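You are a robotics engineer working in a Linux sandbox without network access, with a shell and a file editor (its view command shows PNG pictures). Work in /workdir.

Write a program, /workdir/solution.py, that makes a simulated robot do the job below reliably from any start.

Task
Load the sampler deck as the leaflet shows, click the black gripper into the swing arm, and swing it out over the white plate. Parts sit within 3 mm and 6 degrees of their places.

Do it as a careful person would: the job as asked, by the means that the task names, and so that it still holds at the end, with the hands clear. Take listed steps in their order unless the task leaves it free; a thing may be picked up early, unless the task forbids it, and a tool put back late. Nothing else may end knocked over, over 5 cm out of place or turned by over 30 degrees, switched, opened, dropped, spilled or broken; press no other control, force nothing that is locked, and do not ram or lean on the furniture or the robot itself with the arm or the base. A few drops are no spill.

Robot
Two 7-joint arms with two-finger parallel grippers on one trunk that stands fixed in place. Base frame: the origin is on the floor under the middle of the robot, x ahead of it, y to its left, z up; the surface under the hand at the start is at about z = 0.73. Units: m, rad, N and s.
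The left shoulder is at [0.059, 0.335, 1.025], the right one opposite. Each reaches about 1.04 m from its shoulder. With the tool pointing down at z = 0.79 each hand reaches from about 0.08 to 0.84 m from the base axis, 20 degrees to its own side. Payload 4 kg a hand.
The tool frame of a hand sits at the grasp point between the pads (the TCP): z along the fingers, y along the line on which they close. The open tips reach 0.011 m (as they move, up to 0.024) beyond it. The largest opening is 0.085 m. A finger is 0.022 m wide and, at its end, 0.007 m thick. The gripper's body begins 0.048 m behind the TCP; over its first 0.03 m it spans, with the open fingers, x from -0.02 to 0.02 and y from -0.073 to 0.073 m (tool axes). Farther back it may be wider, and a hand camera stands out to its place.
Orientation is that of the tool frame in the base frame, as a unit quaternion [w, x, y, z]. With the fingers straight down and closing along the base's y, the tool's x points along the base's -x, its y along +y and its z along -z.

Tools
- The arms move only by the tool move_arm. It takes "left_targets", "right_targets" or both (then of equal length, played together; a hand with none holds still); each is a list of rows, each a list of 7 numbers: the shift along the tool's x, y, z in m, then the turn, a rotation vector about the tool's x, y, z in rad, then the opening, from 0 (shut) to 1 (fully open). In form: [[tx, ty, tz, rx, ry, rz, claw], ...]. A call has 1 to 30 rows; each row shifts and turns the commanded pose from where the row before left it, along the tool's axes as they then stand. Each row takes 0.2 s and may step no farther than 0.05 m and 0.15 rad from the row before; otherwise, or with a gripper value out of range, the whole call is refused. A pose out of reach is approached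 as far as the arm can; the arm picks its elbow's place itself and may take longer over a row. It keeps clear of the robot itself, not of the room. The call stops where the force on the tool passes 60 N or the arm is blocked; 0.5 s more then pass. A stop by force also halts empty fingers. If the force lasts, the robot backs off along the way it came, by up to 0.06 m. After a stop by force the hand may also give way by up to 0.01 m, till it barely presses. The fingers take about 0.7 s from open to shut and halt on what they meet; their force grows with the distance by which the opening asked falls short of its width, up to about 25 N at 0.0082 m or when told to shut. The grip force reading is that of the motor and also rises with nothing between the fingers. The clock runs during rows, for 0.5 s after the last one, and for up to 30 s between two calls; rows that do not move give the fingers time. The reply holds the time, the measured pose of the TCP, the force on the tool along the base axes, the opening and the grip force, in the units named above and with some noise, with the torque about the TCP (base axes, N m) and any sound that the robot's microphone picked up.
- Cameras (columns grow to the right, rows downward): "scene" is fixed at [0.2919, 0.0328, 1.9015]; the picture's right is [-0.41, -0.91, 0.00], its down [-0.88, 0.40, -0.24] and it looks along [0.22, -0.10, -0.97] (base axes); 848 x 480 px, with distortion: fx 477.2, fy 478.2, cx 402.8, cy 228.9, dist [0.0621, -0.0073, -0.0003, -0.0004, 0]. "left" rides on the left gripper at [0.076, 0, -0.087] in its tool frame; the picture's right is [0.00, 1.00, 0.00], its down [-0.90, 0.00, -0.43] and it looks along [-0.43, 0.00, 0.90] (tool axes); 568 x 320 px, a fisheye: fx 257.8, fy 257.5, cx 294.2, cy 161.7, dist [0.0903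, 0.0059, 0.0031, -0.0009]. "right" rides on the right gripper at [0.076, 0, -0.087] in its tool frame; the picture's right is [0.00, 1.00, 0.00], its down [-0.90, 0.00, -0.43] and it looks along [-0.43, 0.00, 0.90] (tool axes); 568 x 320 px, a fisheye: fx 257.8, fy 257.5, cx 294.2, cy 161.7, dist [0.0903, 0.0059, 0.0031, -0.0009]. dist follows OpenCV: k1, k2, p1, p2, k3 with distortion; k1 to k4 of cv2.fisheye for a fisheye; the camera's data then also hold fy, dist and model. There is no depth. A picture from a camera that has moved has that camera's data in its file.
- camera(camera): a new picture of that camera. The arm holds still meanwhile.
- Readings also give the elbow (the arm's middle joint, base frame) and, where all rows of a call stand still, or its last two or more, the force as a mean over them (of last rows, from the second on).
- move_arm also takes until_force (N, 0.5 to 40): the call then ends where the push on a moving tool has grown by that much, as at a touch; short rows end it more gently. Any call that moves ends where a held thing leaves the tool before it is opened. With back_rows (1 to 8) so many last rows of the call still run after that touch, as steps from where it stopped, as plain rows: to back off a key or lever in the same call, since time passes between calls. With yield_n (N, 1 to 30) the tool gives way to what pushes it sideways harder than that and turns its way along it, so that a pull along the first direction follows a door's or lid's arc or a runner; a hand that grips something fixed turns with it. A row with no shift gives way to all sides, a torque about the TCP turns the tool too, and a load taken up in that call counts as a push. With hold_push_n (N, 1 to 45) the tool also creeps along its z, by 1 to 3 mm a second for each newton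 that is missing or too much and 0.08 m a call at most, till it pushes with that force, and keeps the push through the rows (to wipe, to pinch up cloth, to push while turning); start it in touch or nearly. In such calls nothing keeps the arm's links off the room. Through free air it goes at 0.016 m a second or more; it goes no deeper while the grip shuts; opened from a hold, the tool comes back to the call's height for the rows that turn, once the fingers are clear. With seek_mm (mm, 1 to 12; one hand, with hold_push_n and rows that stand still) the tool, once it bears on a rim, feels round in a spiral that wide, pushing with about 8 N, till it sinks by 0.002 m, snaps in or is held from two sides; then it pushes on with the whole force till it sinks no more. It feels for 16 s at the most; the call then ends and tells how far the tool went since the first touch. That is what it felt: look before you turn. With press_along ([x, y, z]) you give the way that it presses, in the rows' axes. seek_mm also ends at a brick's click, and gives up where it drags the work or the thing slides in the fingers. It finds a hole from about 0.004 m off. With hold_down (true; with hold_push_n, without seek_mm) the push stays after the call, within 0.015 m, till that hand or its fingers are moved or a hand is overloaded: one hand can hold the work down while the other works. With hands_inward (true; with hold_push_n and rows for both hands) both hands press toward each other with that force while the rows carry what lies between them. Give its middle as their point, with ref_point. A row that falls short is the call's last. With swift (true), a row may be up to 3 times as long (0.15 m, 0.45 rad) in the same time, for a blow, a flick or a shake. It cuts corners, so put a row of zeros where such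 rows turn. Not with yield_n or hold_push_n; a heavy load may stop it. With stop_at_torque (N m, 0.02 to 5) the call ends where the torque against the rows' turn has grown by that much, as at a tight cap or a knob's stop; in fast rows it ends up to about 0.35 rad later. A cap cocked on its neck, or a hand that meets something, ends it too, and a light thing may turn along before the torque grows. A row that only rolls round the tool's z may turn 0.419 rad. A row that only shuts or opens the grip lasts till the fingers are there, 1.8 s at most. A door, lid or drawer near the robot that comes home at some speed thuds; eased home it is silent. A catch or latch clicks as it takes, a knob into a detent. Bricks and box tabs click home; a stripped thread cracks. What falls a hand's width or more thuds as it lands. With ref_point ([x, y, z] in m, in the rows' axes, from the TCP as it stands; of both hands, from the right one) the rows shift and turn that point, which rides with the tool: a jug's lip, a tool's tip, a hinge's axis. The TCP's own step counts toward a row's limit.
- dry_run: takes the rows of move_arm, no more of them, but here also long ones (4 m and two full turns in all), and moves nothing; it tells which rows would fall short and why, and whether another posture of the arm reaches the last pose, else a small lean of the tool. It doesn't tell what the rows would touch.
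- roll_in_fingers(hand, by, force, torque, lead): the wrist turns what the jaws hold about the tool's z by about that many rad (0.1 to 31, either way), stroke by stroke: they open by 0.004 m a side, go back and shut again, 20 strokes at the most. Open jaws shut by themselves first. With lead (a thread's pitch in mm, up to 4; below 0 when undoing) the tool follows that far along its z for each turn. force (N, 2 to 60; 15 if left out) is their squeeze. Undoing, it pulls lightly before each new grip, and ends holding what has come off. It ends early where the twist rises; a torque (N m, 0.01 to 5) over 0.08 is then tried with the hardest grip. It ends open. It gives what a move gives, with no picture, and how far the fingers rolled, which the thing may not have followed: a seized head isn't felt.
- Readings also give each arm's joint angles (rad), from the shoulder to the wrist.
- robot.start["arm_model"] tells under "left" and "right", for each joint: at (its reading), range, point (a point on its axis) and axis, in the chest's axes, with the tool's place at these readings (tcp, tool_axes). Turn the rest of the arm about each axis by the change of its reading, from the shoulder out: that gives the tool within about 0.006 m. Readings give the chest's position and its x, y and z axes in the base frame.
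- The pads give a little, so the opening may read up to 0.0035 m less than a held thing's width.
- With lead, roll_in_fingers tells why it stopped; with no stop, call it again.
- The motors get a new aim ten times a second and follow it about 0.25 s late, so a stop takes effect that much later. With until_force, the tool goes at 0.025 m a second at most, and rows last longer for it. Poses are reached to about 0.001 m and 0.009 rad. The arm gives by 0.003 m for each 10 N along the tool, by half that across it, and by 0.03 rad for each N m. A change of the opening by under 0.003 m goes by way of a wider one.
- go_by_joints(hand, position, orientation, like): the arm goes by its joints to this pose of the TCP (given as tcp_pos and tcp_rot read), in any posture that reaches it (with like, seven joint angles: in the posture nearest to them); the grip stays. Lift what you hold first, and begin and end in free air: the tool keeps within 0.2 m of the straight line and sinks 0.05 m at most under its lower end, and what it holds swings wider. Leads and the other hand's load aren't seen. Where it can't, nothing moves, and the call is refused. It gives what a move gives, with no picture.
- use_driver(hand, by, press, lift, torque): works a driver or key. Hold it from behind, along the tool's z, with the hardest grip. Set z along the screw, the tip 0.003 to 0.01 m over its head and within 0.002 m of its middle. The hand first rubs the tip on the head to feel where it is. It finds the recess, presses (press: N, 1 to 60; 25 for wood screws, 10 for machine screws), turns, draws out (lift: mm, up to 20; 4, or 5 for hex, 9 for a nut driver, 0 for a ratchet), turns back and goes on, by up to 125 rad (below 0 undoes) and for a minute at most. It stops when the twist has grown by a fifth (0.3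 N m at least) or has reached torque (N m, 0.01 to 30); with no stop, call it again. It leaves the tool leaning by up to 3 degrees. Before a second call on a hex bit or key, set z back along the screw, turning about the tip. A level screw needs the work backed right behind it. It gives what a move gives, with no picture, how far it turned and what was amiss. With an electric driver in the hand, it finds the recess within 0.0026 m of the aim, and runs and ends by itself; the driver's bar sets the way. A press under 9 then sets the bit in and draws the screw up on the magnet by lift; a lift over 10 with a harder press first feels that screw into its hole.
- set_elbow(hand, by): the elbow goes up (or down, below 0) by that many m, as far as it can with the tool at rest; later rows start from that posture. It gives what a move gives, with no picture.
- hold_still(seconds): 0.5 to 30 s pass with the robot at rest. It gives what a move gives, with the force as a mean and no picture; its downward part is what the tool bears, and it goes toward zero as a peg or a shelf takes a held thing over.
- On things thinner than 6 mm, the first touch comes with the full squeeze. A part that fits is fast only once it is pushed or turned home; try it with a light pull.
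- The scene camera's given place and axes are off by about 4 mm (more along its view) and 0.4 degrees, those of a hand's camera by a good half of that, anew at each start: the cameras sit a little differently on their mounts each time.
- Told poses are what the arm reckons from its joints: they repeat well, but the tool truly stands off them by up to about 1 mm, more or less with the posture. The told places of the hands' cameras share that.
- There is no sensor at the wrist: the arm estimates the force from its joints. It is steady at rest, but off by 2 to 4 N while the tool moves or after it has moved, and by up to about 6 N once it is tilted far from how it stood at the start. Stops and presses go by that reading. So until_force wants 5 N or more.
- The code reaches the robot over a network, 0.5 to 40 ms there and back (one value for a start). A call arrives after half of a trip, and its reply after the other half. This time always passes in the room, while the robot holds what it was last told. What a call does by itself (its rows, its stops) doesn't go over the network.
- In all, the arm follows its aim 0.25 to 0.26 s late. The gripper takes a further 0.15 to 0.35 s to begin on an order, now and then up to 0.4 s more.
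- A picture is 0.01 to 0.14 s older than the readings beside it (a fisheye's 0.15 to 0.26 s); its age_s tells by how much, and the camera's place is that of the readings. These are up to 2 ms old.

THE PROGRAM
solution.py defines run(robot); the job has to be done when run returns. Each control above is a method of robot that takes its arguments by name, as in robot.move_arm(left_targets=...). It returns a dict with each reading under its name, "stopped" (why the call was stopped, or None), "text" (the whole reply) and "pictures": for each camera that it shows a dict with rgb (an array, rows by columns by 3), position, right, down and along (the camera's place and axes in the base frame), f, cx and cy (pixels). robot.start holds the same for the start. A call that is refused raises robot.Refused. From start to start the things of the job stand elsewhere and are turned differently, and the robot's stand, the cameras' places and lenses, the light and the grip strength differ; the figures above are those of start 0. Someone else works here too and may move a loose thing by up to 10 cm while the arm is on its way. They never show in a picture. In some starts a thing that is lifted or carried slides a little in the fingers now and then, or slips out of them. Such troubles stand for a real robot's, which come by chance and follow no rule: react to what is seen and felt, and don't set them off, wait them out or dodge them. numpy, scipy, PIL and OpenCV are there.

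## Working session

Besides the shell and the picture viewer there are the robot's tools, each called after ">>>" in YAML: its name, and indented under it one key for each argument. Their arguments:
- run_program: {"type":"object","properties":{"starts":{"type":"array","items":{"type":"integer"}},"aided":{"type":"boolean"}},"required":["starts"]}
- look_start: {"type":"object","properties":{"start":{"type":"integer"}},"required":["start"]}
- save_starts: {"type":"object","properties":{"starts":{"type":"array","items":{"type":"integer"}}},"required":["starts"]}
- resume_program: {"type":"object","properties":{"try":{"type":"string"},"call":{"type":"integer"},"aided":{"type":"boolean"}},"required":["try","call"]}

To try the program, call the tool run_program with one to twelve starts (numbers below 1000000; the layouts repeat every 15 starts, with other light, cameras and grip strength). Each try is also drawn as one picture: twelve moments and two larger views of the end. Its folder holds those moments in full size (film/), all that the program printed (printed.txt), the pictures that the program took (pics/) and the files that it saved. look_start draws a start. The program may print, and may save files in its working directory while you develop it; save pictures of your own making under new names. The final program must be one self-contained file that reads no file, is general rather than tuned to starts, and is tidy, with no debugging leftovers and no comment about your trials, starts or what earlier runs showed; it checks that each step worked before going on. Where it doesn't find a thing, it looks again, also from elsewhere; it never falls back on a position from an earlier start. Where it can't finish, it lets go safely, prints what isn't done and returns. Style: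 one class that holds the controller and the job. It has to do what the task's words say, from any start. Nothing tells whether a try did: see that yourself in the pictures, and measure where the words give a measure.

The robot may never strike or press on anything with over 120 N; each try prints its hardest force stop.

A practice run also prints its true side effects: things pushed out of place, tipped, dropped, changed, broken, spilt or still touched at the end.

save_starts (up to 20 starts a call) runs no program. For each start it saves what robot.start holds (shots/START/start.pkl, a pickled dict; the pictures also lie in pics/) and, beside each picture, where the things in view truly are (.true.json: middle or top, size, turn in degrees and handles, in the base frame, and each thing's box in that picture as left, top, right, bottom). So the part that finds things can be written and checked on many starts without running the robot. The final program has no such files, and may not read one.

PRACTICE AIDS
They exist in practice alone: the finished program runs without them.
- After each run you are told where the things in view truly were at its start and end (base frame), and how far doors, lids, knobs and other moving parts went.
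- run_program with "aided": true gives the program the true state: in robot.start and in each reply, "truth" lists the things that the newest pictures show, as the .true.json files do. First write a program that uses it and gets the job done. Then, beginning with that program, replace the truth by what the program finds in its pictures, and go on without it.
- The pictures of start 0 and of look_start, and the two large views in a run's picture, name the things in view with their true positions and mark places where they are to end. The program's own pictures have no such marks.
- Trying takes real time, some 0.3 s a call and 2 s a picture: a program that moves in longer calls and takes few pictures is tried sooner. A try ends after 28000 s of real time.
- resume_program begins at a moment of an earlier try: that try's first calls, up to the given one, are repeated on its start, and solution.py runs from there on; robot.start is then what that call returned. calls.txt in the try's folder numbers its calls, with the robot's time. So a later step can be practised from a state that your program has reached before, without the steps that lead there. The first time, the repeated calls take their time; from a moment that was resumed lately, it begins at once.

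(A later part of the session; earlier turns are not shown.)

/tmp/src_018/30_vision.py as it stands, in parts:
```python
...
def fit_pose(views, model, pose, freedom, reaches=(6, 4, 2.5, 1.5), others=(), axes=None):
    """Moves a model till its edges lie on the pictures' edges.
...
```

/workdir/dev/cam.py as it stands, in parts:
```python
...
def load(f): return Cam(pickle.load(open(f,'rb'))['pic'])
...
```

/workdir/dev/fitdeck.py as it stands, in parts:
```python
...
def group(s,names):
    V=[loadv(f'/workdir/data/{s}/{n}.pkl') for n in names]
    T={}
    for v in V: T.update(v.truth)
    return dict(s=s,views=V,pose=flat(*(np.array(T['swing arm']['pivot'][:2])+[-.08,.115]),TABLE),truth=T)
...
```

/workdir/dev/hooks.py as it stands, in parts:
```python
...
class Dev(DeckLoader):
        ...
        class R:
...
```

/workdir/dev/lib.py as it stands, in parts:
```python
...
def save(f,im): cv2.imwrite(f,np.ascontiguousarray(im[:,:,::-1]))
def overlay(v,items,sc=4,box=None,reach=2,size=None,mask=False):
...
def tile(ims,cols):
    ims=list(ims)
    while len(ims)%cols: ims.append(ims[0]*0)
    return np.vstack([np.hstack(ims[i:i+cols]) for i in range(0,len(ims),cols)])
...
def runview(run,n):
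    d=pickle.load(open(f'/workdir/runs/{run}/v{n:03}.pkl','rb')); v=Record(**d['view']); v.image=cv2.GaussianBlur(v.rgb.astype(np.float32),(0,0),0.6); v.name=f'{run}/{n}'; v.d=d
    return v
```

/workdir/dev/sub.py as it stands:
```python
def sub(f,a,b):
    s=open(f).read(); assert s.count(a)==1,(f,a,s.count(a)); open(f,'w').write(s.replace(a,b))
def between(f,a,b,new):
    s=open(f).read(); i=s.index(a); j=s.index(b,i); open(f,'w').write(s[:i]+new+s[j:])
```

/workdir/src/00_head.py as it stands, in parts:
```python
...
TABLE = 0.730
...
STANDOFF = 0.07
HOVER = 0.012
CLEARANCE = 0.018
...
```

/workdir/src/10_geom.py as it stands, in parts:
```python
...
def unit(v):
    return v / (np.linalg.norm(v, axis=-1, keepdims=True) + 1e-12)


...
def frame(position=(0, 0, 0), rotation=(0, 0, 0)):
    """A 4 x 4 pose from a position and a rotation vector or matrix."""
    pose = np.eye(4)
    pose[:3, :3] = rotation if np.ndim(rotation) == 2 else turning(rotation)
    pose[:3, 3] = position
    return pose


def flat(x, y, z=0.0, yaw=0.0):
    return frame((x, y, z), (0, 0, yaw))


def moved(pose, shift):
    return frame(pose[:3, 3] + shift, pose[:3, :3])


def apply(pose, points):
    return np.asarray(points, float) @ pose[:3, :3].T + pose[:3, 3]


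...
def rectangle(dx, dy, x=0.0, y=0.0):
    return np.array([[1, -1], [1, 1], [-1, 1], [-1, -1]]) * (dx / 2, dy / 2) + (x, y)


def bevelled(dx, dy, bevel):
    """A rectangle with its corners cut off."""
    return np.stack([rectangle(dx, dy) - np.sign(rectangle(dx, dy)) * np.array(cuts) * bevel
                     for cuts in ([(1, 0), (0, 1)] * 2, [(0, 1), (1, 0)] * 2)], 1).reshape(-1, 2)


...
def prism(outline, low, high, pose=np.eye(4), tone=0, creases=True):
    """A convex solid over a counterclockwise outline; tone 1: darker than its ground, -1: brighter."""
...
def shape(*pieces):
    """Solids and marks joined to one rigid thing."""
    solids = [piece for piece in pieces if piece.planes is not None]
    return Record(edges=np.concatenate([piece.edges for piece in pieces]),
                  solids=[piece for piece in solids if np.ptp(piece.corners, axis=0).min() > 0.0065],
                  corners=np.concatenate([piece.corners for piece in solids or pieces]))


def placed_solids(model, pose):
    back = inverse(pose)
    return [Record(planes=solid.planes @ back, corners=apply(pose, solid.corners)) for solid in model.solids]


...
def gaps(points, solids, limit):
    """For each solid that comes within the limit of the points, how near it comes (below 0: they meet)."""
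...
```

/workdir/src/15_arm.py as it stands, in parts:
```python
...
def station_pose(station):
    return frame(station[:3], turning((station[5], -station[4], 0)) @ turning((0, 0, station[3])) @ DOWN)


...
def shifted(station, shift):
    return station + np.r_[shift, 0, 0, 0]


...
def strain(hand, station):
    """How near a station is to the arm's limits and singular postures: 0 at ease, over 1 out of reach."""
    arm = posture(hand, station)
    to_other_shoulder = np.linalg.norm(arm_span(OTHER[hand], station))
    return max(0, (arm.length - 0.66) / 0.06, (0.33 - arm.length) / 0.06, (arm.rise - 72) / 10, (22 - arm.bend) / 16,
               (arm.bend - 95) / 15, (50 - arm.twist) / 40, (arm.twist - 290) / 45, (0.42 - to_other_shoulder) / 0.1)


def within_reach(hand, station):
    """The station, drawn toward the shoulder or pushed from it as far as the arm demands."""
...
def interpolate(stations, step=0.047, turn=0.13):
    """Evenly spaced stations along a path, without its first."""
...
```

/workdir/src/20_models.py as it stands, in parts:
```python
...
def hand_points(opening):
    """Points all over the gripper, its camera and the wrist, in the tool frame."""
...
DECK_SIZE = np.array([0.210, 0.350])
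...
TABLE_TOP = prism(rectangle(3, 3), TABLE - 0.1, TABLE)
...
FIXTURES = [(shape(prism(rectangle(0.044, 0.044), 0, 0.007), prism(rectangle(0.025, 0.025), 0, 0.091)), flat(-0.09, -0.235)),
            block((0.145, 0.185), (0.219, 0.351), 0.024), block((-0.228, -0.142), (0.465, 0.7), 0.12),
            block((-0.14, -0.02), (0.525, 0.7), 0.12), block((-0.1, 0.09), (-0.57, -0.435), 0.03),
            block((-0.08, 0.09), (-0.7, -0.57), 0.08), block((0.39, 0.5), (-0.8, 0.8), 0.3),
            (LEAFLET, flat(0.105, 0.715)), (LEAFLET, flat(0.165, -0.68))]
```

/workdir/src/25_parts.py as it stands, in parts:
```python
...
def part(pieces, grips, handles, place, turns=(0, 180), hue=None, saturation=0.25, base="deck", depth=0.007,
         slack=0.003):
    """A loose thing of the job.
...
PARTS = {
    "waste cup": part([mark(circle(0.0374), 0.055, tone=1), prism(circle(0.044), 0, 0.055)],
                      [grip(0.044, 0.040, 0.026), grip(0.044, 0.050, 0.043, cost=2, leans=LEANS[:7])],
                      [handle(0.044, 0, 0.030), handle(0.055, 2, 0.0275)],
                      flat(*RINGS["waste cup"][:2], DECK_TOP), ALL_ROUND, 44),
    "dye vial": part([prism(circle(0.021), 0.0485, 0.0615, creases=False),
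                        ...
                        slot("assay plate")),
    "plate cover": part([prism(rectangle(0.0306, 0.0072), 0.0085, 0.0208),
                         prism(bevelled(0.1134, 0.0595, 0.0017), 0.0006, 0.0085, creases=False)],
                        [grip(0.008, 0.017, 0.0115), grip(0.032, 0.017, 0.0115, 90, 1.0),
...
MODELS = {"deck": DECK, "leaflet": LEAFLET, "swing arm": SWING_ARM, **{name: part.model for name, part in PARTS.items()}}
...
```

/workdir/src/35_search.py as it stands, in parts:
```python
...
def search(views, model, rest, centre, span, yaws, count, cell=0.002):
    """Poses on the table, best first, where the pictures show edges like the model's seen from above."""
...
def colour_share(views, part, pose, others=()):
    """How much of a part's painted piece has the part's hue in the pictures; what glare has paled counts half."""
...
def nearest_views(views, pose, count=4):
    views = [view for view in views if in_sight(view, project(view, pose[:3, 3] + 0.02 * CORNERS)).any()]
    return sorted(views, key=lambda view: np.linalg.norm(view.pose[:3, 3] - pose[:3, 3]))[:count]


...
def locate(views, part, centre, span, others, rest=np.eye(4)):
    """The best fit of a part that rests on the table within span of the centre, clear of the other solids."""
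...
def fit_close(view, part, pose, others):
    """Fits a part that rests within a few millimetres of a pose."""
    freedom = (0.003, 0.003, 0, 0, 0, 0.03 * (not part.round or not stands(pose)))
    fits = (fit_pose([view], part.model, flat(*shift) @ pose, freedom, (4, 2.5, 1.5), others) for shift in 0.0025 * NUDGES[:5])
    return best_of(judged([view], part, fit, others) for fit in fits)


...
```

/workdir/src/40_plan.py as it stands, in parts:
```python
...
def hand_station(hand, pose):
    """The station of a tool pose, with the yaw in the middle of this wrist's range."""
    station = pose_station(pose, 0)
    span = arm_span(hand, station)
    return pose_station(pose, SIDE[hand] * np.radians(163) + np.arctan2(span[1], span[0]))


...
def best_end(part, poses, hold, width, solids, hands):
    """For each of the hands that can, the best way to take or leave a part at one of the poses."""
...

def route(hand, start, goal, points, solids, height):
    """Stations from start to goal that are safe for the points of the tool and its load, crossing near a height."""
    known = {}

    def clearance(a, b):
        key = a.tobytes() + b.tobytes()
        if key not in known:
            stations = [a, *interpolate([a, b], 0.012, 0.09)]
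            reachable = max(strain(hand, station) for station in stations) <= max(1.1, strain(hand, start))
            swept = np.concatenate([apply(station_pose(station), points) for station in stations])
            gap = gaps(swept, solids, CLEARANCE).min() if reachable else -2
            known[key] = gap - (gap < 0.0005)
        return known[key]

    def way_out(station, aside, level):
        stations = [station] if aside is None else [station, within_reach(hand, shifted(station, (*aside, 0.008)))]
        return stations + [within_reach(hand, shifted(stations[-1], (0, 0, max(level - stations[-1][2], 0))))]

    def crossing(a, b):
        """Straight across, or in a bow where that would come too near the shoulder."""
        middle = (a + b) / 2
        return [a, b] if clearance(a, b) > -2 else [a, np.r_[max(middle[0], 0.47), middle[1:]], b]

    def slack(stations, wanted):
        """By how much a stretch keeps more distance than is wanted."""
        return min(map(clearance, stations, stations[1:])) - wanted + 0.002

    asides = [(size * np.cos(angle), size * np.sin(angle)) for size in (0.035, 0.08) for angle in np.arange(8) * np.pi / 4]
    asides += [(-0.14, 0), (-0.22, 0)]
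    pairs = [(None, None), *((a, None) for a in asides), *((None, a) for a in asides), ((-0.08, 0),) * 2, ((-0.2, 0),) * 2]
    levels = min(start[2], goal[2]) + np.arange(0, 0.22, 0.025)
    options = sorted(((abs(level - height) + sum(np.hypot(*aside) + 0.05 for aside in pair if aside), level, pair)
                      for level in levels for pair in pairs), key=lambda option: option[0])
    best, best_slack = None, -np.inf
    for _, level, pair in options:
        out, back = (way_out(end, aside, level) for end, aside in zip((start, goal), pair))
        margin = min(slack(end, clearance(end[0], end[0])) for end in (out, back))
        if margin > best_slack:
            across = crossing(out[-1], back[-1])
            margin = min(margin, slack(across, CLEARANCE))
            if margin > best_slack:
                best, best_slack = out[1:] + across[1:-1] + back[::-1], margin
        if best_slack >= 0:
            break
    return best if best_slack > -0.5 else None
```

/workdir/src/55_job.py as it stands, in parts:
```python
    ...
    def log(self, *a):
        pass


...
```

```bash
cd /workdir && cat > dev/mkcarry.py <<'E'
exec(open('/workdir/dev/lib.py').read())
out=[]
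for d in sorted(glob.glob('/workdir/runs/029_*'))+sorted(glob.glob('/workdir/runs/026_start5[0-5]')):
    seen=set()
    for f in sorted(glob.glob(d+'/v*.pkl')):
        s=pickle.load(open(f,'rb'))
        if not s['extra'] or s['extra'][0] in seen: continue
        name,grip,hold=s['extra']; seen.add(name); poses=s['poses']; hand=s['view']['hand']; part=PARTS[name]
        if name not in poses: continue
        things=[(m,poses['deck']@p) for m,p in FIXTURES]+[(MODELS[n],p) for n,p in poses.items() if n!=name]
        solids=[x for t in things for x in placed_solids(*t)]+[TABLE_TOP]
        goal=poses[part.base]@part.place
        leave=best_end(part,[goal],hold,grip['width'],solids,[hand]).get(hand)
        if not leave: continue
        tool=s['view']['tool']@frame((0,0,STANDOFF))
        out.append(dict(run=d[-11:],name=name,hand=hand,hold=hold,width=grip['width'],poses=poses,start=hand_station(hand,moved(tool,(0,0,0.019))),hover=hand_station(hand,moved(goal@leave.turn@hold,(0,0,part.depth+HOVER)))))
pickle.dump(out,open('/workdir/dev/carries.pkl','wb')); print(len(out))
E
python3 dev/mkcarry.py
cat > dev/t27.py <<'E'
exec(open('/workdir/dev/lib.py').read())
C=pickle.load(open('/workdir/dev/carries.pkl','rb')); res={}
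for c in C[int(sys.argv[1])::int(sys.argv[2])]:
    name,hand,poses,hold=c['name'],c['hand'],c['poses'],c['hold']
    things=[(m,poses['deck']@p) for m,p in FIXTURES]+[(MODELS[n],p) for n,p in poses.items() if n!=name]
    solids=[x for t in things for x in placed_solids(*t)]+[TABLE_TOP]
    pts=hand_points(round(c['width'],3))[::2]; o=PARTS[name].points; pts=np.r_[pts,apply(inverse(hold),np.r_[o,o-(0,0,.008)])]
    t=time.time(); path=route(hand,c['start'],c['hover'],pts,solids,0); t=time.time()-t
    tr=interpolate([c['start'],*path]); P=np.array([(station_pose(s)@inverse(hold))[:3,3] for s in tr])
    h=P[:,2]-TABLE; q=apply(inverse(poses['deck']),P); over=(np.abs(q[:,:2])<DECK_SIZE/2+0.01).all(1)
    res.setdefault(name.split()[-1],[]).append((h.max()*1000,h.mean()*1000,len(tr),over.mean()*100,t))
for n,r in res.items(): r=np.array(r); print('%-8s n%d max %.0f (%.0f) mean %.0f rows %.0f over %.0f%% t %.1f (%.1f)'%(n,len(r),r[:,0].mean(),r[:,0].max(),r[:,1].mean(),r[:,2].mean(),r[:,3].mean(),r[:,4].mean(),r[:,4].max()))
E
OMP_NUM_THREADS=1 python3 dev/t27.py 0 1
```

```text
222
cup      n18 max 142 (194) mean 119 rows 17 over 50% t 2.8 (6.4)
vial     n17 max 150 (172) mean 126 rows 18 over 57% t 1.5 (2.4)
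block    n17 max 67 (118) mean 62 rows 14 over 61% t 0.1 (0.4)
trough   n34 max 95 (119) mean 86 rows 16 over 60% t 0.1 (0.7)
rack     n17 max 73 (96) mean 68 rows 15 over 38% t 0.1 (0.1)
tube     n68 max 115 (154) mean 100 rows 13 over 55% t 0.5 (2.1)
plate    n17 max 132 (219) mean 108 rows 15 over 42% t 0.7 (2.2)
cover    n17 max 131 (169) mean 104 rows 14 over 44% t 0.8 (1.3)
gripper  n17 max 144 (172) mean 123 rows 19 over 14% t 1.2 (2.6)
```

```bash
cd /workdir && for s in 62 67; do awk '/===== plate cover/{p=1} /===== black/{p=0} p' runs/029_start$s/log.txt | grep -E 'take|astray|held' | cut -c1-150; grep 'cover found' runs/029_start$s/log.txt; done; for d in runs/026_* runs/029_*; do awk -v d=$(basename $d) '/=====/{cur=$4"_"$5} / take /{for(i=1;i<=NF;i++) if($i=="m") print cur, $(i+1)}' $d/log.txt; done | sort -k1,1 -k2,2n | awk '{a[$1]=a[$1]" "$2} END{for(k in a) print k, substr(a[k],1,60)}'
```

```text
[205 400s] take  v66 [-1.5, 1.9, 0.0] [0.0, 0.0, 0.2] agr 0.34 m 0.28 n118 TRUE-est [1, -2, 0] tilt 0
[213 415s] astray plate cover m 0.41 [717.8, -366.5, 730.0] up 1.00 TRUE-est [-1, 0, 0] tilt 0
[215 418s] take  v70 [-1.7, 2.3, 0.0] [0.0, 0.0, 0.3] agr 0.35 m 0.30 n116 TRUE-est [1, -2, 0] tilt 0
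[223 434s] astray plate cover m 0.42 [717.8, -366.6, 730.0] up 1.00 TRUE-est [-1, 1, 0] tilt 0
[225 437s] take  v74 [-0.4, -0.2, 0.0] [0.0, 0.0, -0.1] agr 0.34 m 0.29 n118 TRUE-est [0, 1, 0] tilt 0
[233 452s] astray plate cover m 0.40 [717.8, -366.5, 730.0] up 1.00 TRUE-est [-1, 0, 0] tilt 0
[235 456s] take  v78 [-0.3, -0.1, 0.0] [0.0, 0.0, -0.2] agr 0.33 m 0.28 n117 TRUE-est [-1, 1, 0] tilt 0
[243 471s] astray plate cover m 0.41 [717.9, -366.7, 730.0] up 1.00 TRUE-est [-1, 1, 0] tilt 0
[245 474s] take  v82 [-1.9, 2.5, 0.0] [0.0, 0.0, 0.4] agr 0.33 m 0.28 n116 TRUE-est [1, -2, 0] tilt 0
[253 490s] astray plate cover m 0.39 [717.6, -366.6, 730.0] up 1.00 TRUE-est [-1, 1, 0] tilt 0
[255 493s] take  v86 [-0.2, 0.2, 0.0] [0.0, 0.0, -0.2] agr 0.34 m 0.28 n117 TRUE-est [0, 0, 0] tilt 0
[263 509s] astray plate cover m 0.42 [717.9, -366.6, 730.0] up 1.00 TRUE-est [-1, 1, 0] tilt 0
[265 512s] take  v90 [-0.6, 0.2, 0.0] [0.0, 0.0, -0.5] agr 0.36 m 0.30 n117 TRUE-est [0, 0, 0] tilt 0
[269 518s] held  v91 [-0.2, 0.2, -0.3] [-0.0, 0.2, -0.0] agr 0.30 m 0.28 n93 TRUE-est [0, 0, 0] tilt 0
[272 524s] held  v92 [0.1, -0.1, -0.3] [0.0, 0.0, 0.0] agr 0.29 m 0.28 n92 TRUE-est [0, 0, 0] tilt 0
[25 31s] note plate cover found 0.47
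[186 369s] take  v61 [0.7, 0.6, 0.0] [0.0, 0.0, 0.3] agr 0.29 m 0.28 n128 TRUE-est [1, 0, 0] tilt 0
[194 385s] astray plate cover m 0.41 [628.9, -243.5, 730.0] up 1.00 TRUE-est [2, 1, 0] tilt 0
[196 389s] take  v65 [0.3, 0.2, 0.0] [0.0, 0.0, 0.3] agr 0.30 m 0.29 n128 TRUE-est [2, 0, 0] tilt 0
[204 405s] astray plate cover m 0.42 [628.9, -243.6, 730.0] up 1.00 TRUE-est [2, 1, 0] tilt 0
[206 409s] take  v69 [0.9, 0.3, 0.0] [0.0, 0.0, 0.5] agr 0.29 m 0.28 n128 TRUE-est [1, 0, 0] tilt 0
[214 426s] astray plate cover m 0.41 [629.1, -243.7, 730.0] up 1.00 TRUE-est [2, 1, 0] tilt 0
[216 430s] take  v73 [0.3, 0.7, 0.0] [0.0, 0.0, 0.0] agr 0.33 m 0.32 n128 TRUE-est [2, 0, 0] tilt 0
[220 436s] held  v74 [-0.1, 0.6, -1.9] [-0.0, -0.1, -0.2] agr 0.23 m 0.22 n100 TRUE-est [0, -1, 1] tilt 0
[223 442s] held  v75 [0.8, 0.2, 2.2] [-0.1, 0.0, 0.2] agr 0.53 m 0.50 n101 TRUE-est [-1, -1, 1] tilt 1
[25 31s] note plate cover found 0.52
waste_cup  0.00 0.00 0.01 0.74 0.79 0.82 0.83 0.85 0.86 0.86 0.87 0.88
tip_rack  0.80 0.81 0.81 0.81 0.82 0.82 0.82 0.82 0.82 0.84 0.84 0.85
red_tube  0.58 0.61 0.61 0.63 0.65 0.65 0.72 0.72 0.72 0.73 0.74 0.74
tube_block  0.76 0.77 0.79 0.79 0.80 0.81 0.82 0.82 0.83 0.83 0.83 0.84
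blue_trough  0.66 0.69 0.70 0.72 0.72 0.72 0.73 0.73 0.74 0.74 0.75 0.75
black_gripper  0.58 0.60 0.65 0.69 0.70 0.71 0.72 0.72 0.72 0.72 0.72 0.74
yellow_tube  0.54 0.62 0.62 0.65 0.67 0.69 0.69 0.72 0.72 0.73 0.74 0.75
purple_tube  0.62 0.63 0.66 0.72 0.72 0.72 0.73 0.73 0.73 0.73 0.74 0.76
green_tube  0.57 0.67 0.71 0.73 0.74 0.74 0.74 0.78 0.78 0.78 0.78 0.78
plate_cover  0.28 0.28 0.28 0.28 0.28 0.28 0.29 0.29 0.30 0.30 0.32 0.42
orange_trough  0.68 0.71 0.75 0.77 0.77 0.77 0.78 0.78 0.80 0.80 0.80 0.82
dye_vial  0.44 0.48 0.50 0.50 0.52 0.52 0.59 0.65 0.66 0.66 0.66 0.66
assay_plate  0.77 0.79 0.84 0.85 0.85 0.85 0.87 0.88 0.90 0.90 0.90 0.91
```

```bash
cd /workdir && grep -n "def runview" -A8 dev/lib.py; cat > dev/t28.py <<'E'
exec(open('/workdir/dev/lib.py').read())
ims=[]
for run,n in (('029_start62',66),('029_start62',91),('029_start62',92),('029_start67',61),('029_start67',74),('029_start67',75)):
    v=runview(run,n); v.name=f'{run[-2:]}/{n}'
    t=v.truth['plate cover']; 
    pose=flat(*t['centre'][:2],t['foot_top_z'][0],np.radians(t['yaw']+90))
    fs=[fit_pose([v],PARTS['plate cover'].model,pose@flat(0,0,0,a),(.002,.002,.001,0,0,.02),(3,2,1.5)) for a in (0,np.pi/2)]
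    f=max(fs,key=lambda f:f.agreement); print(run,n,f.agreement,t)
    ims.append(overlay(v,[(PARTS['plate cover'].model,f.pose)],size=420))
save('/workdir/v/a.png',tile(ims,3))
E
python3 dev/t28.py
```

```text
73:def runview(run,n):
74-    d=pickle.load(open(f'/workdir/runs/{run}/v{n:03}.pkl','rb')); v=Record(**d['view']); v.image=cv2.GaussianBlur(v.rgb.astype(np.float32),(0,0),0.6); v.name=f'{run}/{n}'; v.d=d
75-    return vTraceback (most recent call last):
  File "/workdir/dev/t28.py", line 5, in <module>
    t=v.truth['plate cover'];
      ^^^^^^^
AttributeError: 'types.SimpleNamespace' object has no attribute 'truth'
```

View /workdir/v/a.png

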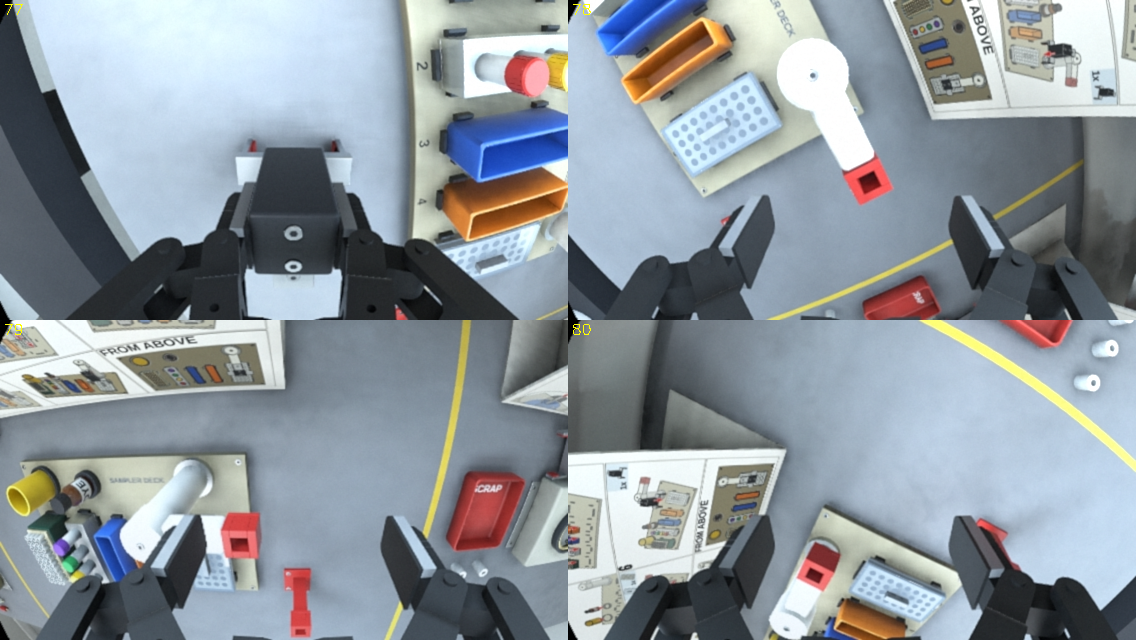

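```bash
cd /workdir && sed -i "s/t=v.truth\['plate cover'\]/t=v.d['truth']['plate cover']/" dev/t28.py && python3 dev/t28.py
```

```text
029_start62 66 0.33888159332782813 {'name': 'plate cover', 'centre': [0.717, -0.366, 0.741], 'size': [0.059, 0.113, 0.022], 'yaw': 117.0, 'tilt': 0, 'foot_top_z': [0.73, 0.752]}
029_start62 91 0.2847677077339659 {'name': 'plate cover', 'centre': [0.718, -0.366, 0.741], 'size': [0.059, 0.113, 0.022], 'yaw': 117.0, 'tilt': 0, 'foot_top_z': [0.73, 0.752]}
029_start62 92 0.5167019699487243 {'name': 'plate cover', 'centre': [0.545, -0.177, 0.782], 'size': [0.059, 0.113, 0.022], 'yaw': 90.0, 'tilt': 0, 'foot_top_z': [0.771, 0.793]}
029_start67 61 0.291605243159498 {'name': 'plate cover', 'centre': [0.631, -0.243, 0.741], 'size': [0.059, 0.113, 0.022], 'yaw': -85.0, 'tilt': 0, 'foot_top_z': [0.73, 0.752]}
029_start67 74 0.1803968124568293 {'name': 'plate cover', 'centre': [0.63, -0.244, 0.741], 'size': [0.059, 0.113, 0.022], 'yaw': -85.0, 'tilt': 0, 'foot_top_z': [0.73, 0.752]}
029_start67 75 0.5026924233727136 {'name': 'plate cover', 'centre': [0.545, -0.124, 0.778], 'size': [0.059, 0.113, 0.022], 'yaw': -90.0, 'tilt': 1, 'foot_top_z': [0.766, 0.789]}
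```

View /workdir/v/a.png

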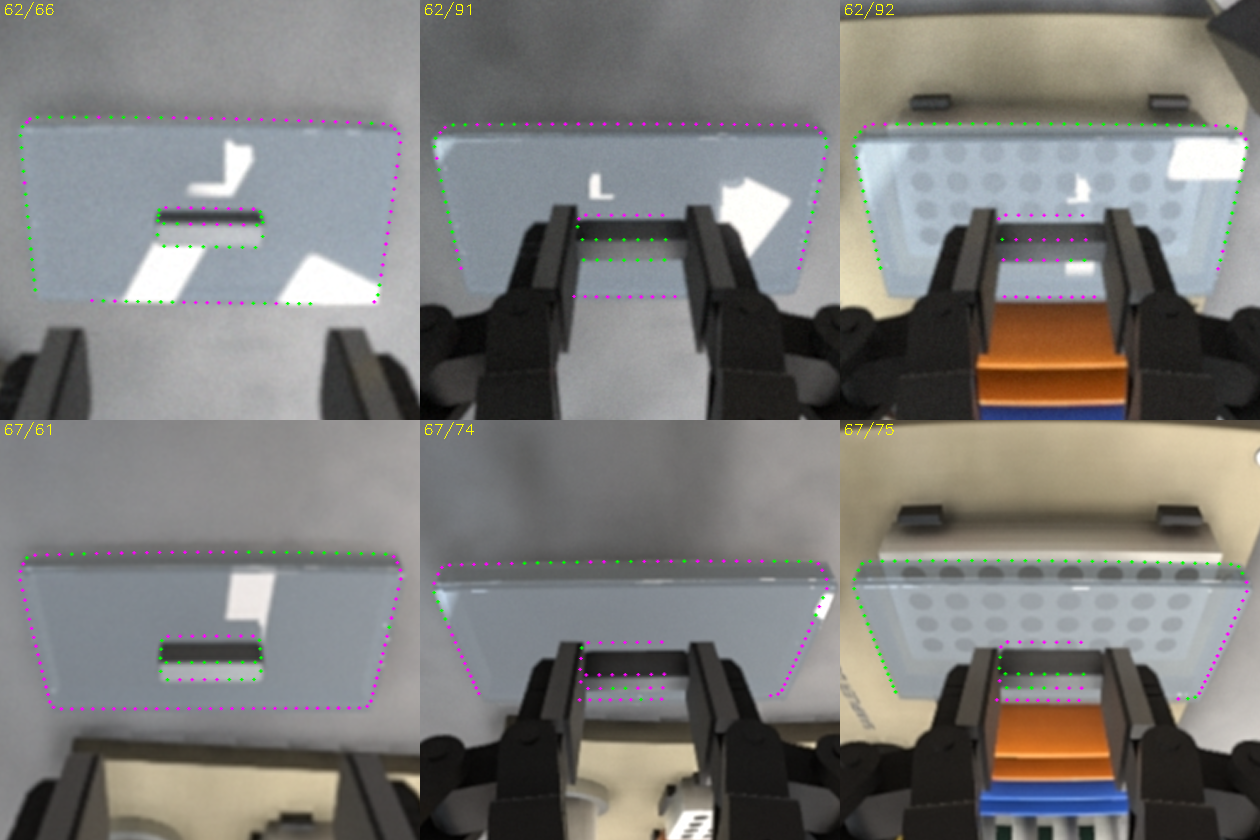

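```bash
cd /workdir && cat > dev/t29.py <<'E'
exec(open('/workdir/dev/lib.py').read())
import re
S=[]
for d in sorted(glob.glob('/workdir/runs/029_*'))+sorted(glob.glob('/workdir/runs/026_*')):
    run=os.path.basename(d); cur=None; k=0
    for l in open(d+'/log.txt'):
        if '=====' in l:
            c=l.split('===== ')[1][:11]
            if c!=cur: k=0
            cur=c
        m=re.search(r'(take|held) +v(\d+)',l)
        if m and cur=='plate cover' and (m.group(1)=='held' or k==0) and k<3:
            k+=1; v=runview(run,int(m.group(2))); t=v.d['fresh'].get('plate cover')
            if t and t['tilt']<2: S.append((m.group(1),v,t))
print(len(S))
def model(p):
    return shape(prism(rectangle(p[0],p[1]),p[2],p[3]),prism(bevelled(p[4],p[5],0.0017),p[6],p[7],creases=False))
p0=np.array([0.0306,0.0072,0.0085,0.0208,0.1134,0.0595,0.0006,0.0085])
poses=[flat(*t['centre'][:2],TABLE if t['foot_top_z'][0]<0.7315 else t['foot_top_z'][0],np.radians(t['yaw']+90)) for k,v,t in S]
def score(p,update=False):
    m=model(p); r=[]
    for i,(k,v,t) in enumerate(S):
        f=fit_pose([v],m,poses[i],(.002,.002,.0005,0,0,.02),(3,1.5)); r.append(f.agreement)
    return np.array(r)
best=score(p0); print(best.mean(),np.sort(best)[:8])
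for step in (0.0008,0.0004):
  for rep in range(2):
    for i in range(8):
        for s in (1,-1):
            while True:
                p=p0.copy(); p[i]+=s*step; r=score(p)
                if r.mean()>best.mean()+0.001: best,p0=r,p
                else: break
    print(p0,best.mean(),np.sort(best)[:8],flush=True)
E
OMP_NUM_THREADS=1 timeout 550 python3 dev/t29.py
```

```text
69
0.5798182225606475 [0.177  0.2792 0.2797 0.3273 0.3407 0.3511 0.3675 0.3895]
[0.0306 0.008  0.0093 0.0208 0.1142 0.0595 0.0006 0.0085] 0.5931371904874038 [0.172  0.2421 0.3199 0.3264 0.3331 0.365  0.3775 0.3894]
[0.0306 0.008  0.0125 0.0208 0.1142 0.0595 0.0006 0.0085] 0.6182482104972244 [0.2418 0.3152 0.3821 0.3849 0.3919 0.4259 0.4392 0.4403]
[0.0306 0.008  0.0125 0.0208 0.1142 0.0595 0.0006 0.0085] 0.6182482104972244 [0.2418 0.3152 0.3821 0.3849 0.3919 0.4259 0.4392 0.4403]
[0.0306 0.008  0.0125 0.0208 0.1142 0.0595 0.0006 0.0085] 0.6182482104972244 [0.2418 0.3152 0.3821 0.3849 0.3919 0.4259 0.4392 0.4403]
```

```bash
cd /workdir && cat > dev/t30.py <<'E'
exec(open('/workdir/dev/lib.py').read())
import re
rng=np.random.default_rng(0); R={}
for d in sorted(glob.glob('/workdir/runs/029_*')):
    run=os.path.basename(d); seen=set()
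    for l in open(d+'/log.txt'):
        m=re.search(r'take +v(\d+).* m ([\d.]+)',l)
        if m and float(m.group(2))>0.2:
            v=runview(run,int(m.group(1))); name=v.d['extra'][0]; poses=v.d['poses']
            if name in seen: continue
            seen.add(name)
            others=[x for n,p in poses.items() if n not in(name,'deck') for x in placed_solids(MODELS[n],p)]
            for size in (0.012,0.025,0.05,0.09):
                for _ in range(2):
                    a=rng.uniform(0,7); f=fit_close(v,PARTS[name],moved(poses[name],(size*np.cos(a),size*np.sin(a),0)),others)
                    R.setdefault(name.split()[-1],{}).setdefault(size,[]).append(f.merit)
for n,r in R.items(): print(n,{s:np.round(np.percentile(x,[50,90,100]),2).tolist() for s,x in r.items()})
E
OMP_NUM_THREADS=1 timeout 550 python3 dev/t30.py
```

```text
cup {0.012: [0.18, 0.24, 0.26], 0.025: [0.06, 0.09, 0.11], 0.05: [0.01, 0.07, 0.1], 0.09: [0.01, 0.13, 0.19]}
vial {0.012: [0.05, 0.09, 0.12], 0.025: [0.04, 0.07, 0.13], 0.05: [0.01, 0.05, 0.07], 0.09: [0.02, 0.08, 0.16]}
block {0.012: [0.16, 0.34, 0.44], 0.025: [0.13, 0.52, 0.64], 0.05: [0.08, 0.22, 0.57], 0.09: [0.06, 0.11, 0.18]}
trough {0.012: [0.18, 0.58, 0.67], 0.025: [0.15, 0.46, 0.54], 0.05: [0.03, 0.15, 0.26], 0.09: [0.02, 0.05, 0.09]}
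rack {0.012: [0.46, 0.63, 0.73], 0.025: [0.29, 0.47, 0.56], 0.05: [0.18, 0.22, 0.25], 0.09: [0.02, 0.08, 0.09]}
tube {0.012: [0.09, 0.19, 0.31], 0.025: [0.01, 0.03, 0.11], 0.05: [0.01, 0.05, 0.28], 0.09: [0.0, 0.07, 0.32]}
plate {0.012: [0.61, 0.79, 0.82], 0.025: [0.4, 0.66, 0.67], 0.05: [0.12, 0.28, 0.5], 0.09: [0.06, 0.08, 0.17]}
cover {0.012: [0.18, 0.37, 0.42], 0.025: [0.09, 0.24, 0.31], 0.05: [0.05, 0.13, 0.18], 0.09: [0.03, 0.1, 0.14]}
gripper {0.012: [0.15, 0.21, 0.29], 0.025: [0.12, 0.17, 0.22], 0.05: [0.09, 0.14, 0.18], 0.09: [0.04, 0.12, 0.17]}
```

```bash
cd /workdir && cat > /tmp/e.py <<'E'
exec(open('dev/sub.py').read())
sub('src/25_parts.py',"prism(rectangle(0.0306, 0.0072), 0.0085, 0.0208),","prism(rectangle(0.0306, 0.008), 0.0122, 0.0208),")
sub('src/25_parts.py',"prism(bevelled(0.1134, 0.0595, 0.0017)","prism(bevelled(0.114, 0.0595, 0.0017)")
E
python3 /tmp/e.py; cat > dev/t31.py <<'E'
exec(open('/workdir/dev/lib.py').read())
for d in sorted(glob.glob('/workdir/runs/029_*'))+sorted(glob.glob('/workdir/runs/026_*')):
    run=os.path.basename(d); P=runview(run,17).d['poses']; c=runview(run,17)
    V=[runview(run,i) for i in range(1,17)]
    M={}
    for i in range(17,60):
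        v=runview(run,i); M[v.hand]=(inverse(v.told)@v.pose,v.white)
        if len(M)==2: break
    for v in V: v.pose=v.told@M[v.hand][0]; v.white=M[v.hand][1]
    def sol(*w): return [x for t in [(m,P['deck']@p) for m,p in FIXTURES]+[(MODELS[n],p) for n,p in P.items() if n not in w] for x in placed_solids(*t)]
    a=(apply(P['deck'],(0.02,0.02,0))[:2],(0.38,0.52)); part=PARTS['plate cover']
    f=locate(V,part,*a,sol('plate cover')); g=locate(V,part,*a,sol())
    print(run,'%.2f false %.2f'%(f.merit,g.merit),flush=True)
E
OMP_NUM_THREADS=1 python3 dev/t31.py | paste - - -
```

```text
029_start11 0.71 false 0.00	029_start49 0.48 false 0.00	029_start61 0.54 false 0.00
029_start62 0.49 false 0.00	029_start63 0.62 false 0.00	029_start64 0.44 false 0.00
029_start65 0.54 false 0.00	029_start66 0.69 false 0.00	029_start67 0.52 false 0.00
029_start68 0.58 false 0.00	029_start69 0.59 false 0.11	029_start70 0.57 false 0.00
026_start49 0.46 false 0.00	026_start50 0.49 false 0.00	026_start51 0.71 false 0.00
026_start52 0.61 false 0.00	026_start53 0.56 false 0.00	026_start54 0.47 false 0.00
026_start55 0.57 false 0.00	026_start56 0.51 false 0.00	026_start57 0.57 false 0.00
026_start58 0.27 false 0.27	026_start59 0.61 false 0.00	026_start60 0.48 false 0.00
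```

```bash
cd /workdir && sed -n '/===== waste cup/,/===== dye/p' runs/029_start63/log.txt | cut -c1-150; echo; sed -n '/===== purple/,/===== green/p' runs/029_start64/log.txt | cut -c1-150; echo;  sed -n '/===== waste cup/,/===== dye/p' runs/029_start62/log.txt | cut -c1-150; cat dev/t24.py
```

```text
[25 31s] ===== waste cup right w 0.044 turn 0 final lean 20 cost 1.1 [60.0, 60.0]
[28 57s] take  v17 [0.4, 0.2, 0.0] [0.0, 0.0, 0.0] agr 0.88 m 0.87 n48 TRUE-est [1, 0, 0] tilt 0
[31 63s] grip F[0.6, -1.6, -1.4] op0.0432 g28.5
[32 63s] held  v18 [-1.0, 0.6, 0.9] [-0.0, -0.1, -0.0] agr 0.69 m 0.68 n64 TRUE-est [1, -1, 0] tilt 0
[35 72s] held  v19 [-0.1, -0.3, -0.1] [0.0, -0.0, 0.0] agr 0.26 m 0.26 n63 TRUE-est [-3, -1, 2] tilt 4
[35 72s] align [2.1, -0.3, 1.2, -2.3, 1.6, -0.7] reg [0.4, 0.8, -0.3] [0.1, -0.0, -0.0]
[37 76s] seat [0.7, 0.7, 3.6, 1.2, 1.7, 4.3] F[1.5, -0.4, 5.9] op0.0424 g26.9
[39 77s] held  v20 [0.0, -0.3, 0.0] [0.1, 0.0, 0.0] agr 0.42 m 0.41 n62 TRUE-est [-4, 0, 1] tilt 4
[39 77s] note above seat 0.003758274002089612
[42 81s] held  v21 [-0.2, -0.3, -0.1] [0.0, -0.0, 0.0] agr 0.36 m 0.36 n62 TRUE-est [-3, 0, 1] tilt 4
[42 81s] align [0.6, -1.1, 0.1, 6.2, -6.5, 3.9] reg [0.5, 0.9, -0.0] [0.1, -0.0, -0.0]
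[44 84s] seat [0.8, 1.0, 3.5, 2.9, 0.3, -0.4] F[-3.0, -1.0, 4.8] op0.0424 g26.4
[46 85s] held  v22 [-0.2, -0.2, -0.1] [0.0, -0.0, -0.0] agr 0.42 m 0.42 n61 TRUE-est [-3, 0, 1] tilt 4
[46 85s] note above seat 0.0033447139273521387
[49 89s] held  v23 [-9.2, 0.1, 25.0] [-0.0, -0.0, -0.0] agr 0.46 m 0.45 n75 TRUE-est [6, 1, -23] tilt 4
[49 89s] align [-0.6, -1.6, 26.6, 3.7, -5.3, 4.5] reg [0.6, 1.1, 0.8] [0.1, -0.0, -0.0]
[51 91s] held  v24 [0.0, -0.1, 0.1] [-0.0, 0.0, -0.0] agr 0.27 m 0.27 n75 TRUE-est [6, 1, -24] tilt 4
[51 91s] align [0.2, 0.9, 0.5, -4.0, 2.4, -4.5] reg [0.3, 0.8, 0.2] [0.1, -0.0, 0.0]
[53 95s] seat [-0.0, -0.1, -10.7, 4.0, -2.4, 4.5] F[0.2, 0.6, -0.8] op0.0424 g26.7
[56 100s] inspect waste cup v25 [-0.2, 0.4, 0.6] [-0.1, -0.0, -0.0] agr 0.97 m 0.96 n48 TRUE-est [-1, 1, -1] tilt 0
[56 100s] ===== dye vial right w 0.028 turn 0 final lean 10 cost 0.9 [44.0, 44.0]

[147 266s] ===== purple tube left w 0.018 turn 0 final lean 38 cost 2.3 [34.0, 34.0]
[149 270s] take  v51 [-1.4, -1.6, 0.0] [0.0, 0.0, 0.0] agr 0.73 m 0.73 n70 TRUE-est [3, 0, -1] tilt 0
[152 276s] grip F[1.4, 0.6, 1.5] op0.0178 g42.9
[153 276s] held  v52 [-0.4, 0.7, -0.0] [0.0, -0.1, 0.0] agr 0.94 m 0.37 n12 TRUE-est [2, -2, 2] tilt 1
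[156 283s] held  v53 [-10.5, -0.1, 13.4] [0.0, -0.0, 0.0] agr 0.89 m 0.46 n13 TRUE-est [11, -2, -12] tilt 1
[156 283s] align [-1.4, 3.2, 17.2, -8.3, -7.2, -9.8] reg [1.4, -1.4, 1.2] [0.3, -0.2, 0.1]
[158 285s] held  v54 [0.1, -0.0, 0.1] [-0.0, -0.0, -0.0] agr 0.83 m 0.49 n15 TRUE-est [11, -3, -12] tilt 1
[158 285s] align [-0.2, -0.0, -0.1, -0.4, -0.7, -2.0] reg [1.5, -1.3, 1.2] [0.3, -0.2, 0.1]
[160 291s] seat [-0.3, -0.5, -10.4, -1.2, -0.3, -0.9] F[-0.8, 1.4, 3.6] op0.0178 g42.6
[163 295s] inspect purple tu v55 [-0.1, 0.2, 0.3] [0.1, 0.5, 0.0] agr 0.81 m 0.80 n46 TRUE-est [0, -1, -2] tilt 0
[163 295s] ===== green tube left w 0.018 turn 0 final lean -0 cost 1.3 [34.0, 34.0]

[25 31s] ===== waste cup right w 0.044 turn 0 final lean 30 cost 1.3 [60.0, 60.0]
[28 58s] take  v17 [-1.2, -0.5, 0.0] [0.0, 0.0, 0.0] agr 0.89 m 0.88 n48 TRUE-est [0, 1, 0] tilt 0
[31 65s] grip F[-1.3, 0.4, 0.0] op0.0425 g22.7
[32 65s] held  v18 [0.2, 0.7, 0.4] [0.0, -0.3, 0.0] agr 0.66 m 0.65 n31 TRUE-est [1, -1, 0] tilt 0
[35 77s] held  v19 [0.1, -0.2, 0.1] [-0.0, -0.0, -0.0] agr 0.23 m 0.23 n31 TRUE-est [-3, 0, 7] tilt 2
[35 77s] align [-2.9, -0.2, 1.1, 1.4, 2.7, 0.3] reg [1.3, -0.3, 0.1] [0.1, 0.1, -0.1]
[38 82s] seat [0.6, 0.5, 7.9, -5.4, -1.1, 0.4] F[1.1, -4.3, 0.5] op0.0425 g22.1
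[40 84s] held  v20 [-3.5, -0.2, 6.8] [-0.0, -0.0, -0.0] agr 0.50 m 0.50 n33 TRUE-est [0, 1, 0] tilt 2
[40 84s] note above seat 0.0003620081342741166
[43 88s] inspect waste cup v21 [-0.1, 0.8, 0.7] [-0.3, -0.0, 0.0] agr 0.91 m 0.91 n48 TRUE-est [0, 1, 0] tilt 0
[43 88s] ===== dye vial right w 0.028 turn 0 final lean 20 cost 1.1 [44.0, 44.0]
import sys; exec(open('/workdir/dev/lib.py').read())
v0=runview('021_start47',70); name,g,hold=v0.d['extra']; g=Record(**g); part=PARTS[name]
mount=inverse(v0.told)@v0.pose; rel=inverse(v0.told)@v0.tool
load=Record(name=name,part=part,grip=g,hold=hold,merit=0.59,may_turn=True)
f=fit_held(v0,part,g,hold,(0.0015,0.001,0.0006,0.004,0.007,0.006),(4,2.5,1.5)); load.hold=f.hold; print(f.merit)
goal=v0.d['poses']['swing arm']@part.place
ims=[]
for fn in sorted(glob.glob('/workdir/runs/02[23]_start47/pics/*.png')):
    p=json.load(open(fn[:-3]+'json')); p['rgb']=cv2.imread(fn)[:,:,::-1]
    tool=make_view(p).told@rel; v=make_view(p,'right',tool,0.034); v.pose=v.told@mount; v.white=v0.white; v.name=fn[-13:]
    t=time.time(); f=follow_held(v,load)
    d=inverse(goal)@f.pose
    print(fn[-30:],'m %.2f'%f.merit,np.round(d[:3,3]*1000,1),np.round(np.degrees(turn_of(d)),1),'peg',np.round((apply(d,PEG)-PEG)*1000,1),'%.1fs'%(time.time()-t))
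    ims.append(overlay(v,[(part.model,f.pose)],size=370))
save('/workdir/v/a.png',tile(ims[-4:],4))
```

```bash
cd /workdir && grep -E 'cover|STRAY' runs/026_start58/log.txt | cut -c1-140; cat > dev/t32.py <<'E'
exec(open('/workdir/dev/lib.py').read())
run='026_start58'; P=runview(run,17).d['poses']; print(P['plate cover'][:3,3], runview(run,17).d['truth'].get('plate cover'))
V=[runview(run,i) for i in range(1,17)]; M={}
for i in range(17,60):
    v=runview(run,i); M[v.hand]=(inverse(v.told)@v.pose,v.white)
    if len(M)==2: break
print([ (v.hand,v.white) for v in V[:2]],M['left'][1],M['right'][1], runview(run,17).white)
for v in V: v.pose=v.told@M[v.hand][0]; v.white=M[v.hand][1]
def sol(*w): return [x for t in [(m,P['deck']@p) for m,p in FIXTURES]+[(MODELS[n],p) for n,p in P.items() if n not in w] for x in placed_solids(*t)]
a=(apply(P['deck'],(0.02,0.02,0))[:2],(0.38,0.52)); part=PARTS['plate cover']
f=locate(V,part,*a,sol('plate cover')); print(f)
near=nearest_views(V,P['plate cover']); print(colour_share(near,part,P['plate cover'],sol('plate cover')))
save('/workdir/v/a.png',tile([overlay(v,[(part.model,P['plate cover'])],size=300) for v in near],4))
E
python3 dev/t32.py
```

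```text
[27 32s] note plate cover found 0.50
[185 352s] ===== plate cover right w 0.059 turn 0 final lean -0 cost 3.7 [75.0, 75.0]Traceback (most recent call last):
  File "/workdir/dev/t32.py", line 2, in <module>
    run='026_start58'; P=runview(run,17).d['poses']; print(P['plate cover'][:3,3], runview(run,17).d['truth'].get('plate cover'))
                                                           ~^^^^^^^^^^^^^^^
KeyError: 'plate cover'
```

```bash
cd /workdir && cp src/40_plan.py /tmp/40_old.py && cat > /tmp/e.py <<'E'
exec(open('dev/sub.py').read())
s=open('src/40_plan.py').read(); i=s.index('def route(')
s=s[:i]+'''def route(hand, start, goal, points, solids, height):
    """Stations from start to goal that are safe for the points of the tool and its load, crossing near a height."""
    known = {}

    def gap_at(station):
        key = station.tobytes()
        if key not in known:
            reachable = strain(hand, station) <= max(1.1, strain(hand, start))
            gap = gaps(apply(station_pose(station), points), solids, CLEARANCE).min() if reachable else -2
            known[key] = gap - (gap < 0.0005)
        return known[key]

    def slack(stations, wanted, floor):
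        """By how much a stretch keeps more distance than is wanted; it is followed only while that is over a floor."""
        track, least = interpolate(stations, 0.012, 0.09), np.inf
        for station in track[len(track) // 2::4] + track[::-1]:
            least = min(least, gap_at(station) - wanted + 0.002)
            if least <= floor:
                break
        return least

    def way_out(station, aside, level):
        stations = [station] if aside is None else [station, within_reach(hand, shifted(station, (*aside, 0.008)))]
        return stations + [within_reach(hand, shifted(stations[-1], (0, 0, max(level - stations[-1][2], 0))))]

    def crossing(a, b, bow):
        side = np.cross(unit((b - a)[:3]), (0, 0, 1))
        return [a, shifted((a + b) / 2, bow * side), b]

    asides = [(size * np.cos(angle), size * np.sin(angle)) for size in (0.035, 0.08) for angle in np.arange(8) * np.pi / 4]
    asides += [(-0.14, 0), (-0.22, 0)]
    pairs = [(None, None), *((a, None) for a in asides), *((None, a) for a in asides), ((-0.08, 0),) * 2, ((-0.2, 0),) * 2]
    levels = min(start[2], goal[2]) + np.arange(0, 0.22, 0.025)
    bows = (0, 0.06, -0.06, 0.12, -0.12, 0.19, -0.19)
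    options = sorted(((W * abs(level - height) + abs(bow) / 2 + sum(np.hypot(*aside) + 0.05 for aside in pair if aside), level, bow, pair)
                      for level in levels for bow in bows for pair in pairs), key=lambda option: option[0])
    best, best_slack = None, -0.5
    for _, level, bow, pair in options:
        out, back = (way_out(end, aside, level) for end, aside in zip((start, goal), pair))
        across, margin = crossing(out[-1], back[-1], bow), np.inf
        for stretch, wanted in ((out, gap_at(start)), (back, gap_at(goal)), (across, CLEARANCE)):
            if margin > best_slack:
                margin = min(margin, slack(stretch, wanted, best_slack))
        if margin > best_slack:
            best, best_slack = out[1:] + across[1:-1] + back[::-1], margin
        if best_slack >= 0:
            break
    return best


W=float(__import__('os').environ.get('W',1))
'''
open('src/40_plan.py','w').write(s)
E
python3 /tmp/e.py; (W=1 OMP_NUM_THREADS=1 python3 dev/t27.py 0 1 > /tmp/a1 &) ; W=3 OMP_NUM_THREADS=1 timeout 560 python3 dev/t27.py 0 1; cat /tmp/a1
```

```text
cup      n18 max 89 (142) mean 78 rows 16 over 49% t 3.1 (6.7)
vial     n17 max 69 (120) mean 64 rows 17 over 56% t 1.6 (6.4)
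block    n17 max 48 (94) mean 46 rows 14 over 60% t 0.4 (1.8)
trough   n34 max 86 (118) mean 78 rows 16 over 59% t 0.8 (1.5)
rack     n17 max 46 (68) mean 44 rows 15 over 34% t 0.2 (0.5)
tube     n68 max 92 (129) mean 80 rows 14 over 45% t 1.4 (2.9)
plate    n17 max 72 (144) mean 64 rows 13 over 35% t 0.7 (1.6)
cover    n17 max 100 (144) mean 83 rows 13 over 42% t 1.2 (1.8)
gripper  n17 max 86 (95) mean 69 rows 18 over 11% t 1.3 (3.0)
cup      n18 max 121 (194) mean 103 rows 17 over 46% t 1.5 (4.8)
vial     n17 max 97 (170) mean 87 rows 17 over 54% t 0.4 (0.7)
block    n17 max 61 (118) mean 58 rows 15 over 61% t 0.1 (0.3)
trough   n34 max 95 (119) mean 86 rows 17 over 59% t 0.1 (0.2)
rack     n17 max 68 (96) mean 63 rows 15 over 36% t 0.1 (0.1)
tube     n68 max 114 (154) mean 101 rows 14 over 55% t 0.2 (1.5)
plate    n17 max 86 (170) mean 75 rows 14 over 36% t 0.2 (0.6)
cover    n17 max 125 (169) mean 100 rows 14 over 45% t 0.6 (1.5)
gripper  n17 max 144 (172) mean 123 rows 19 over 15% t 0.6 (1.0)
```

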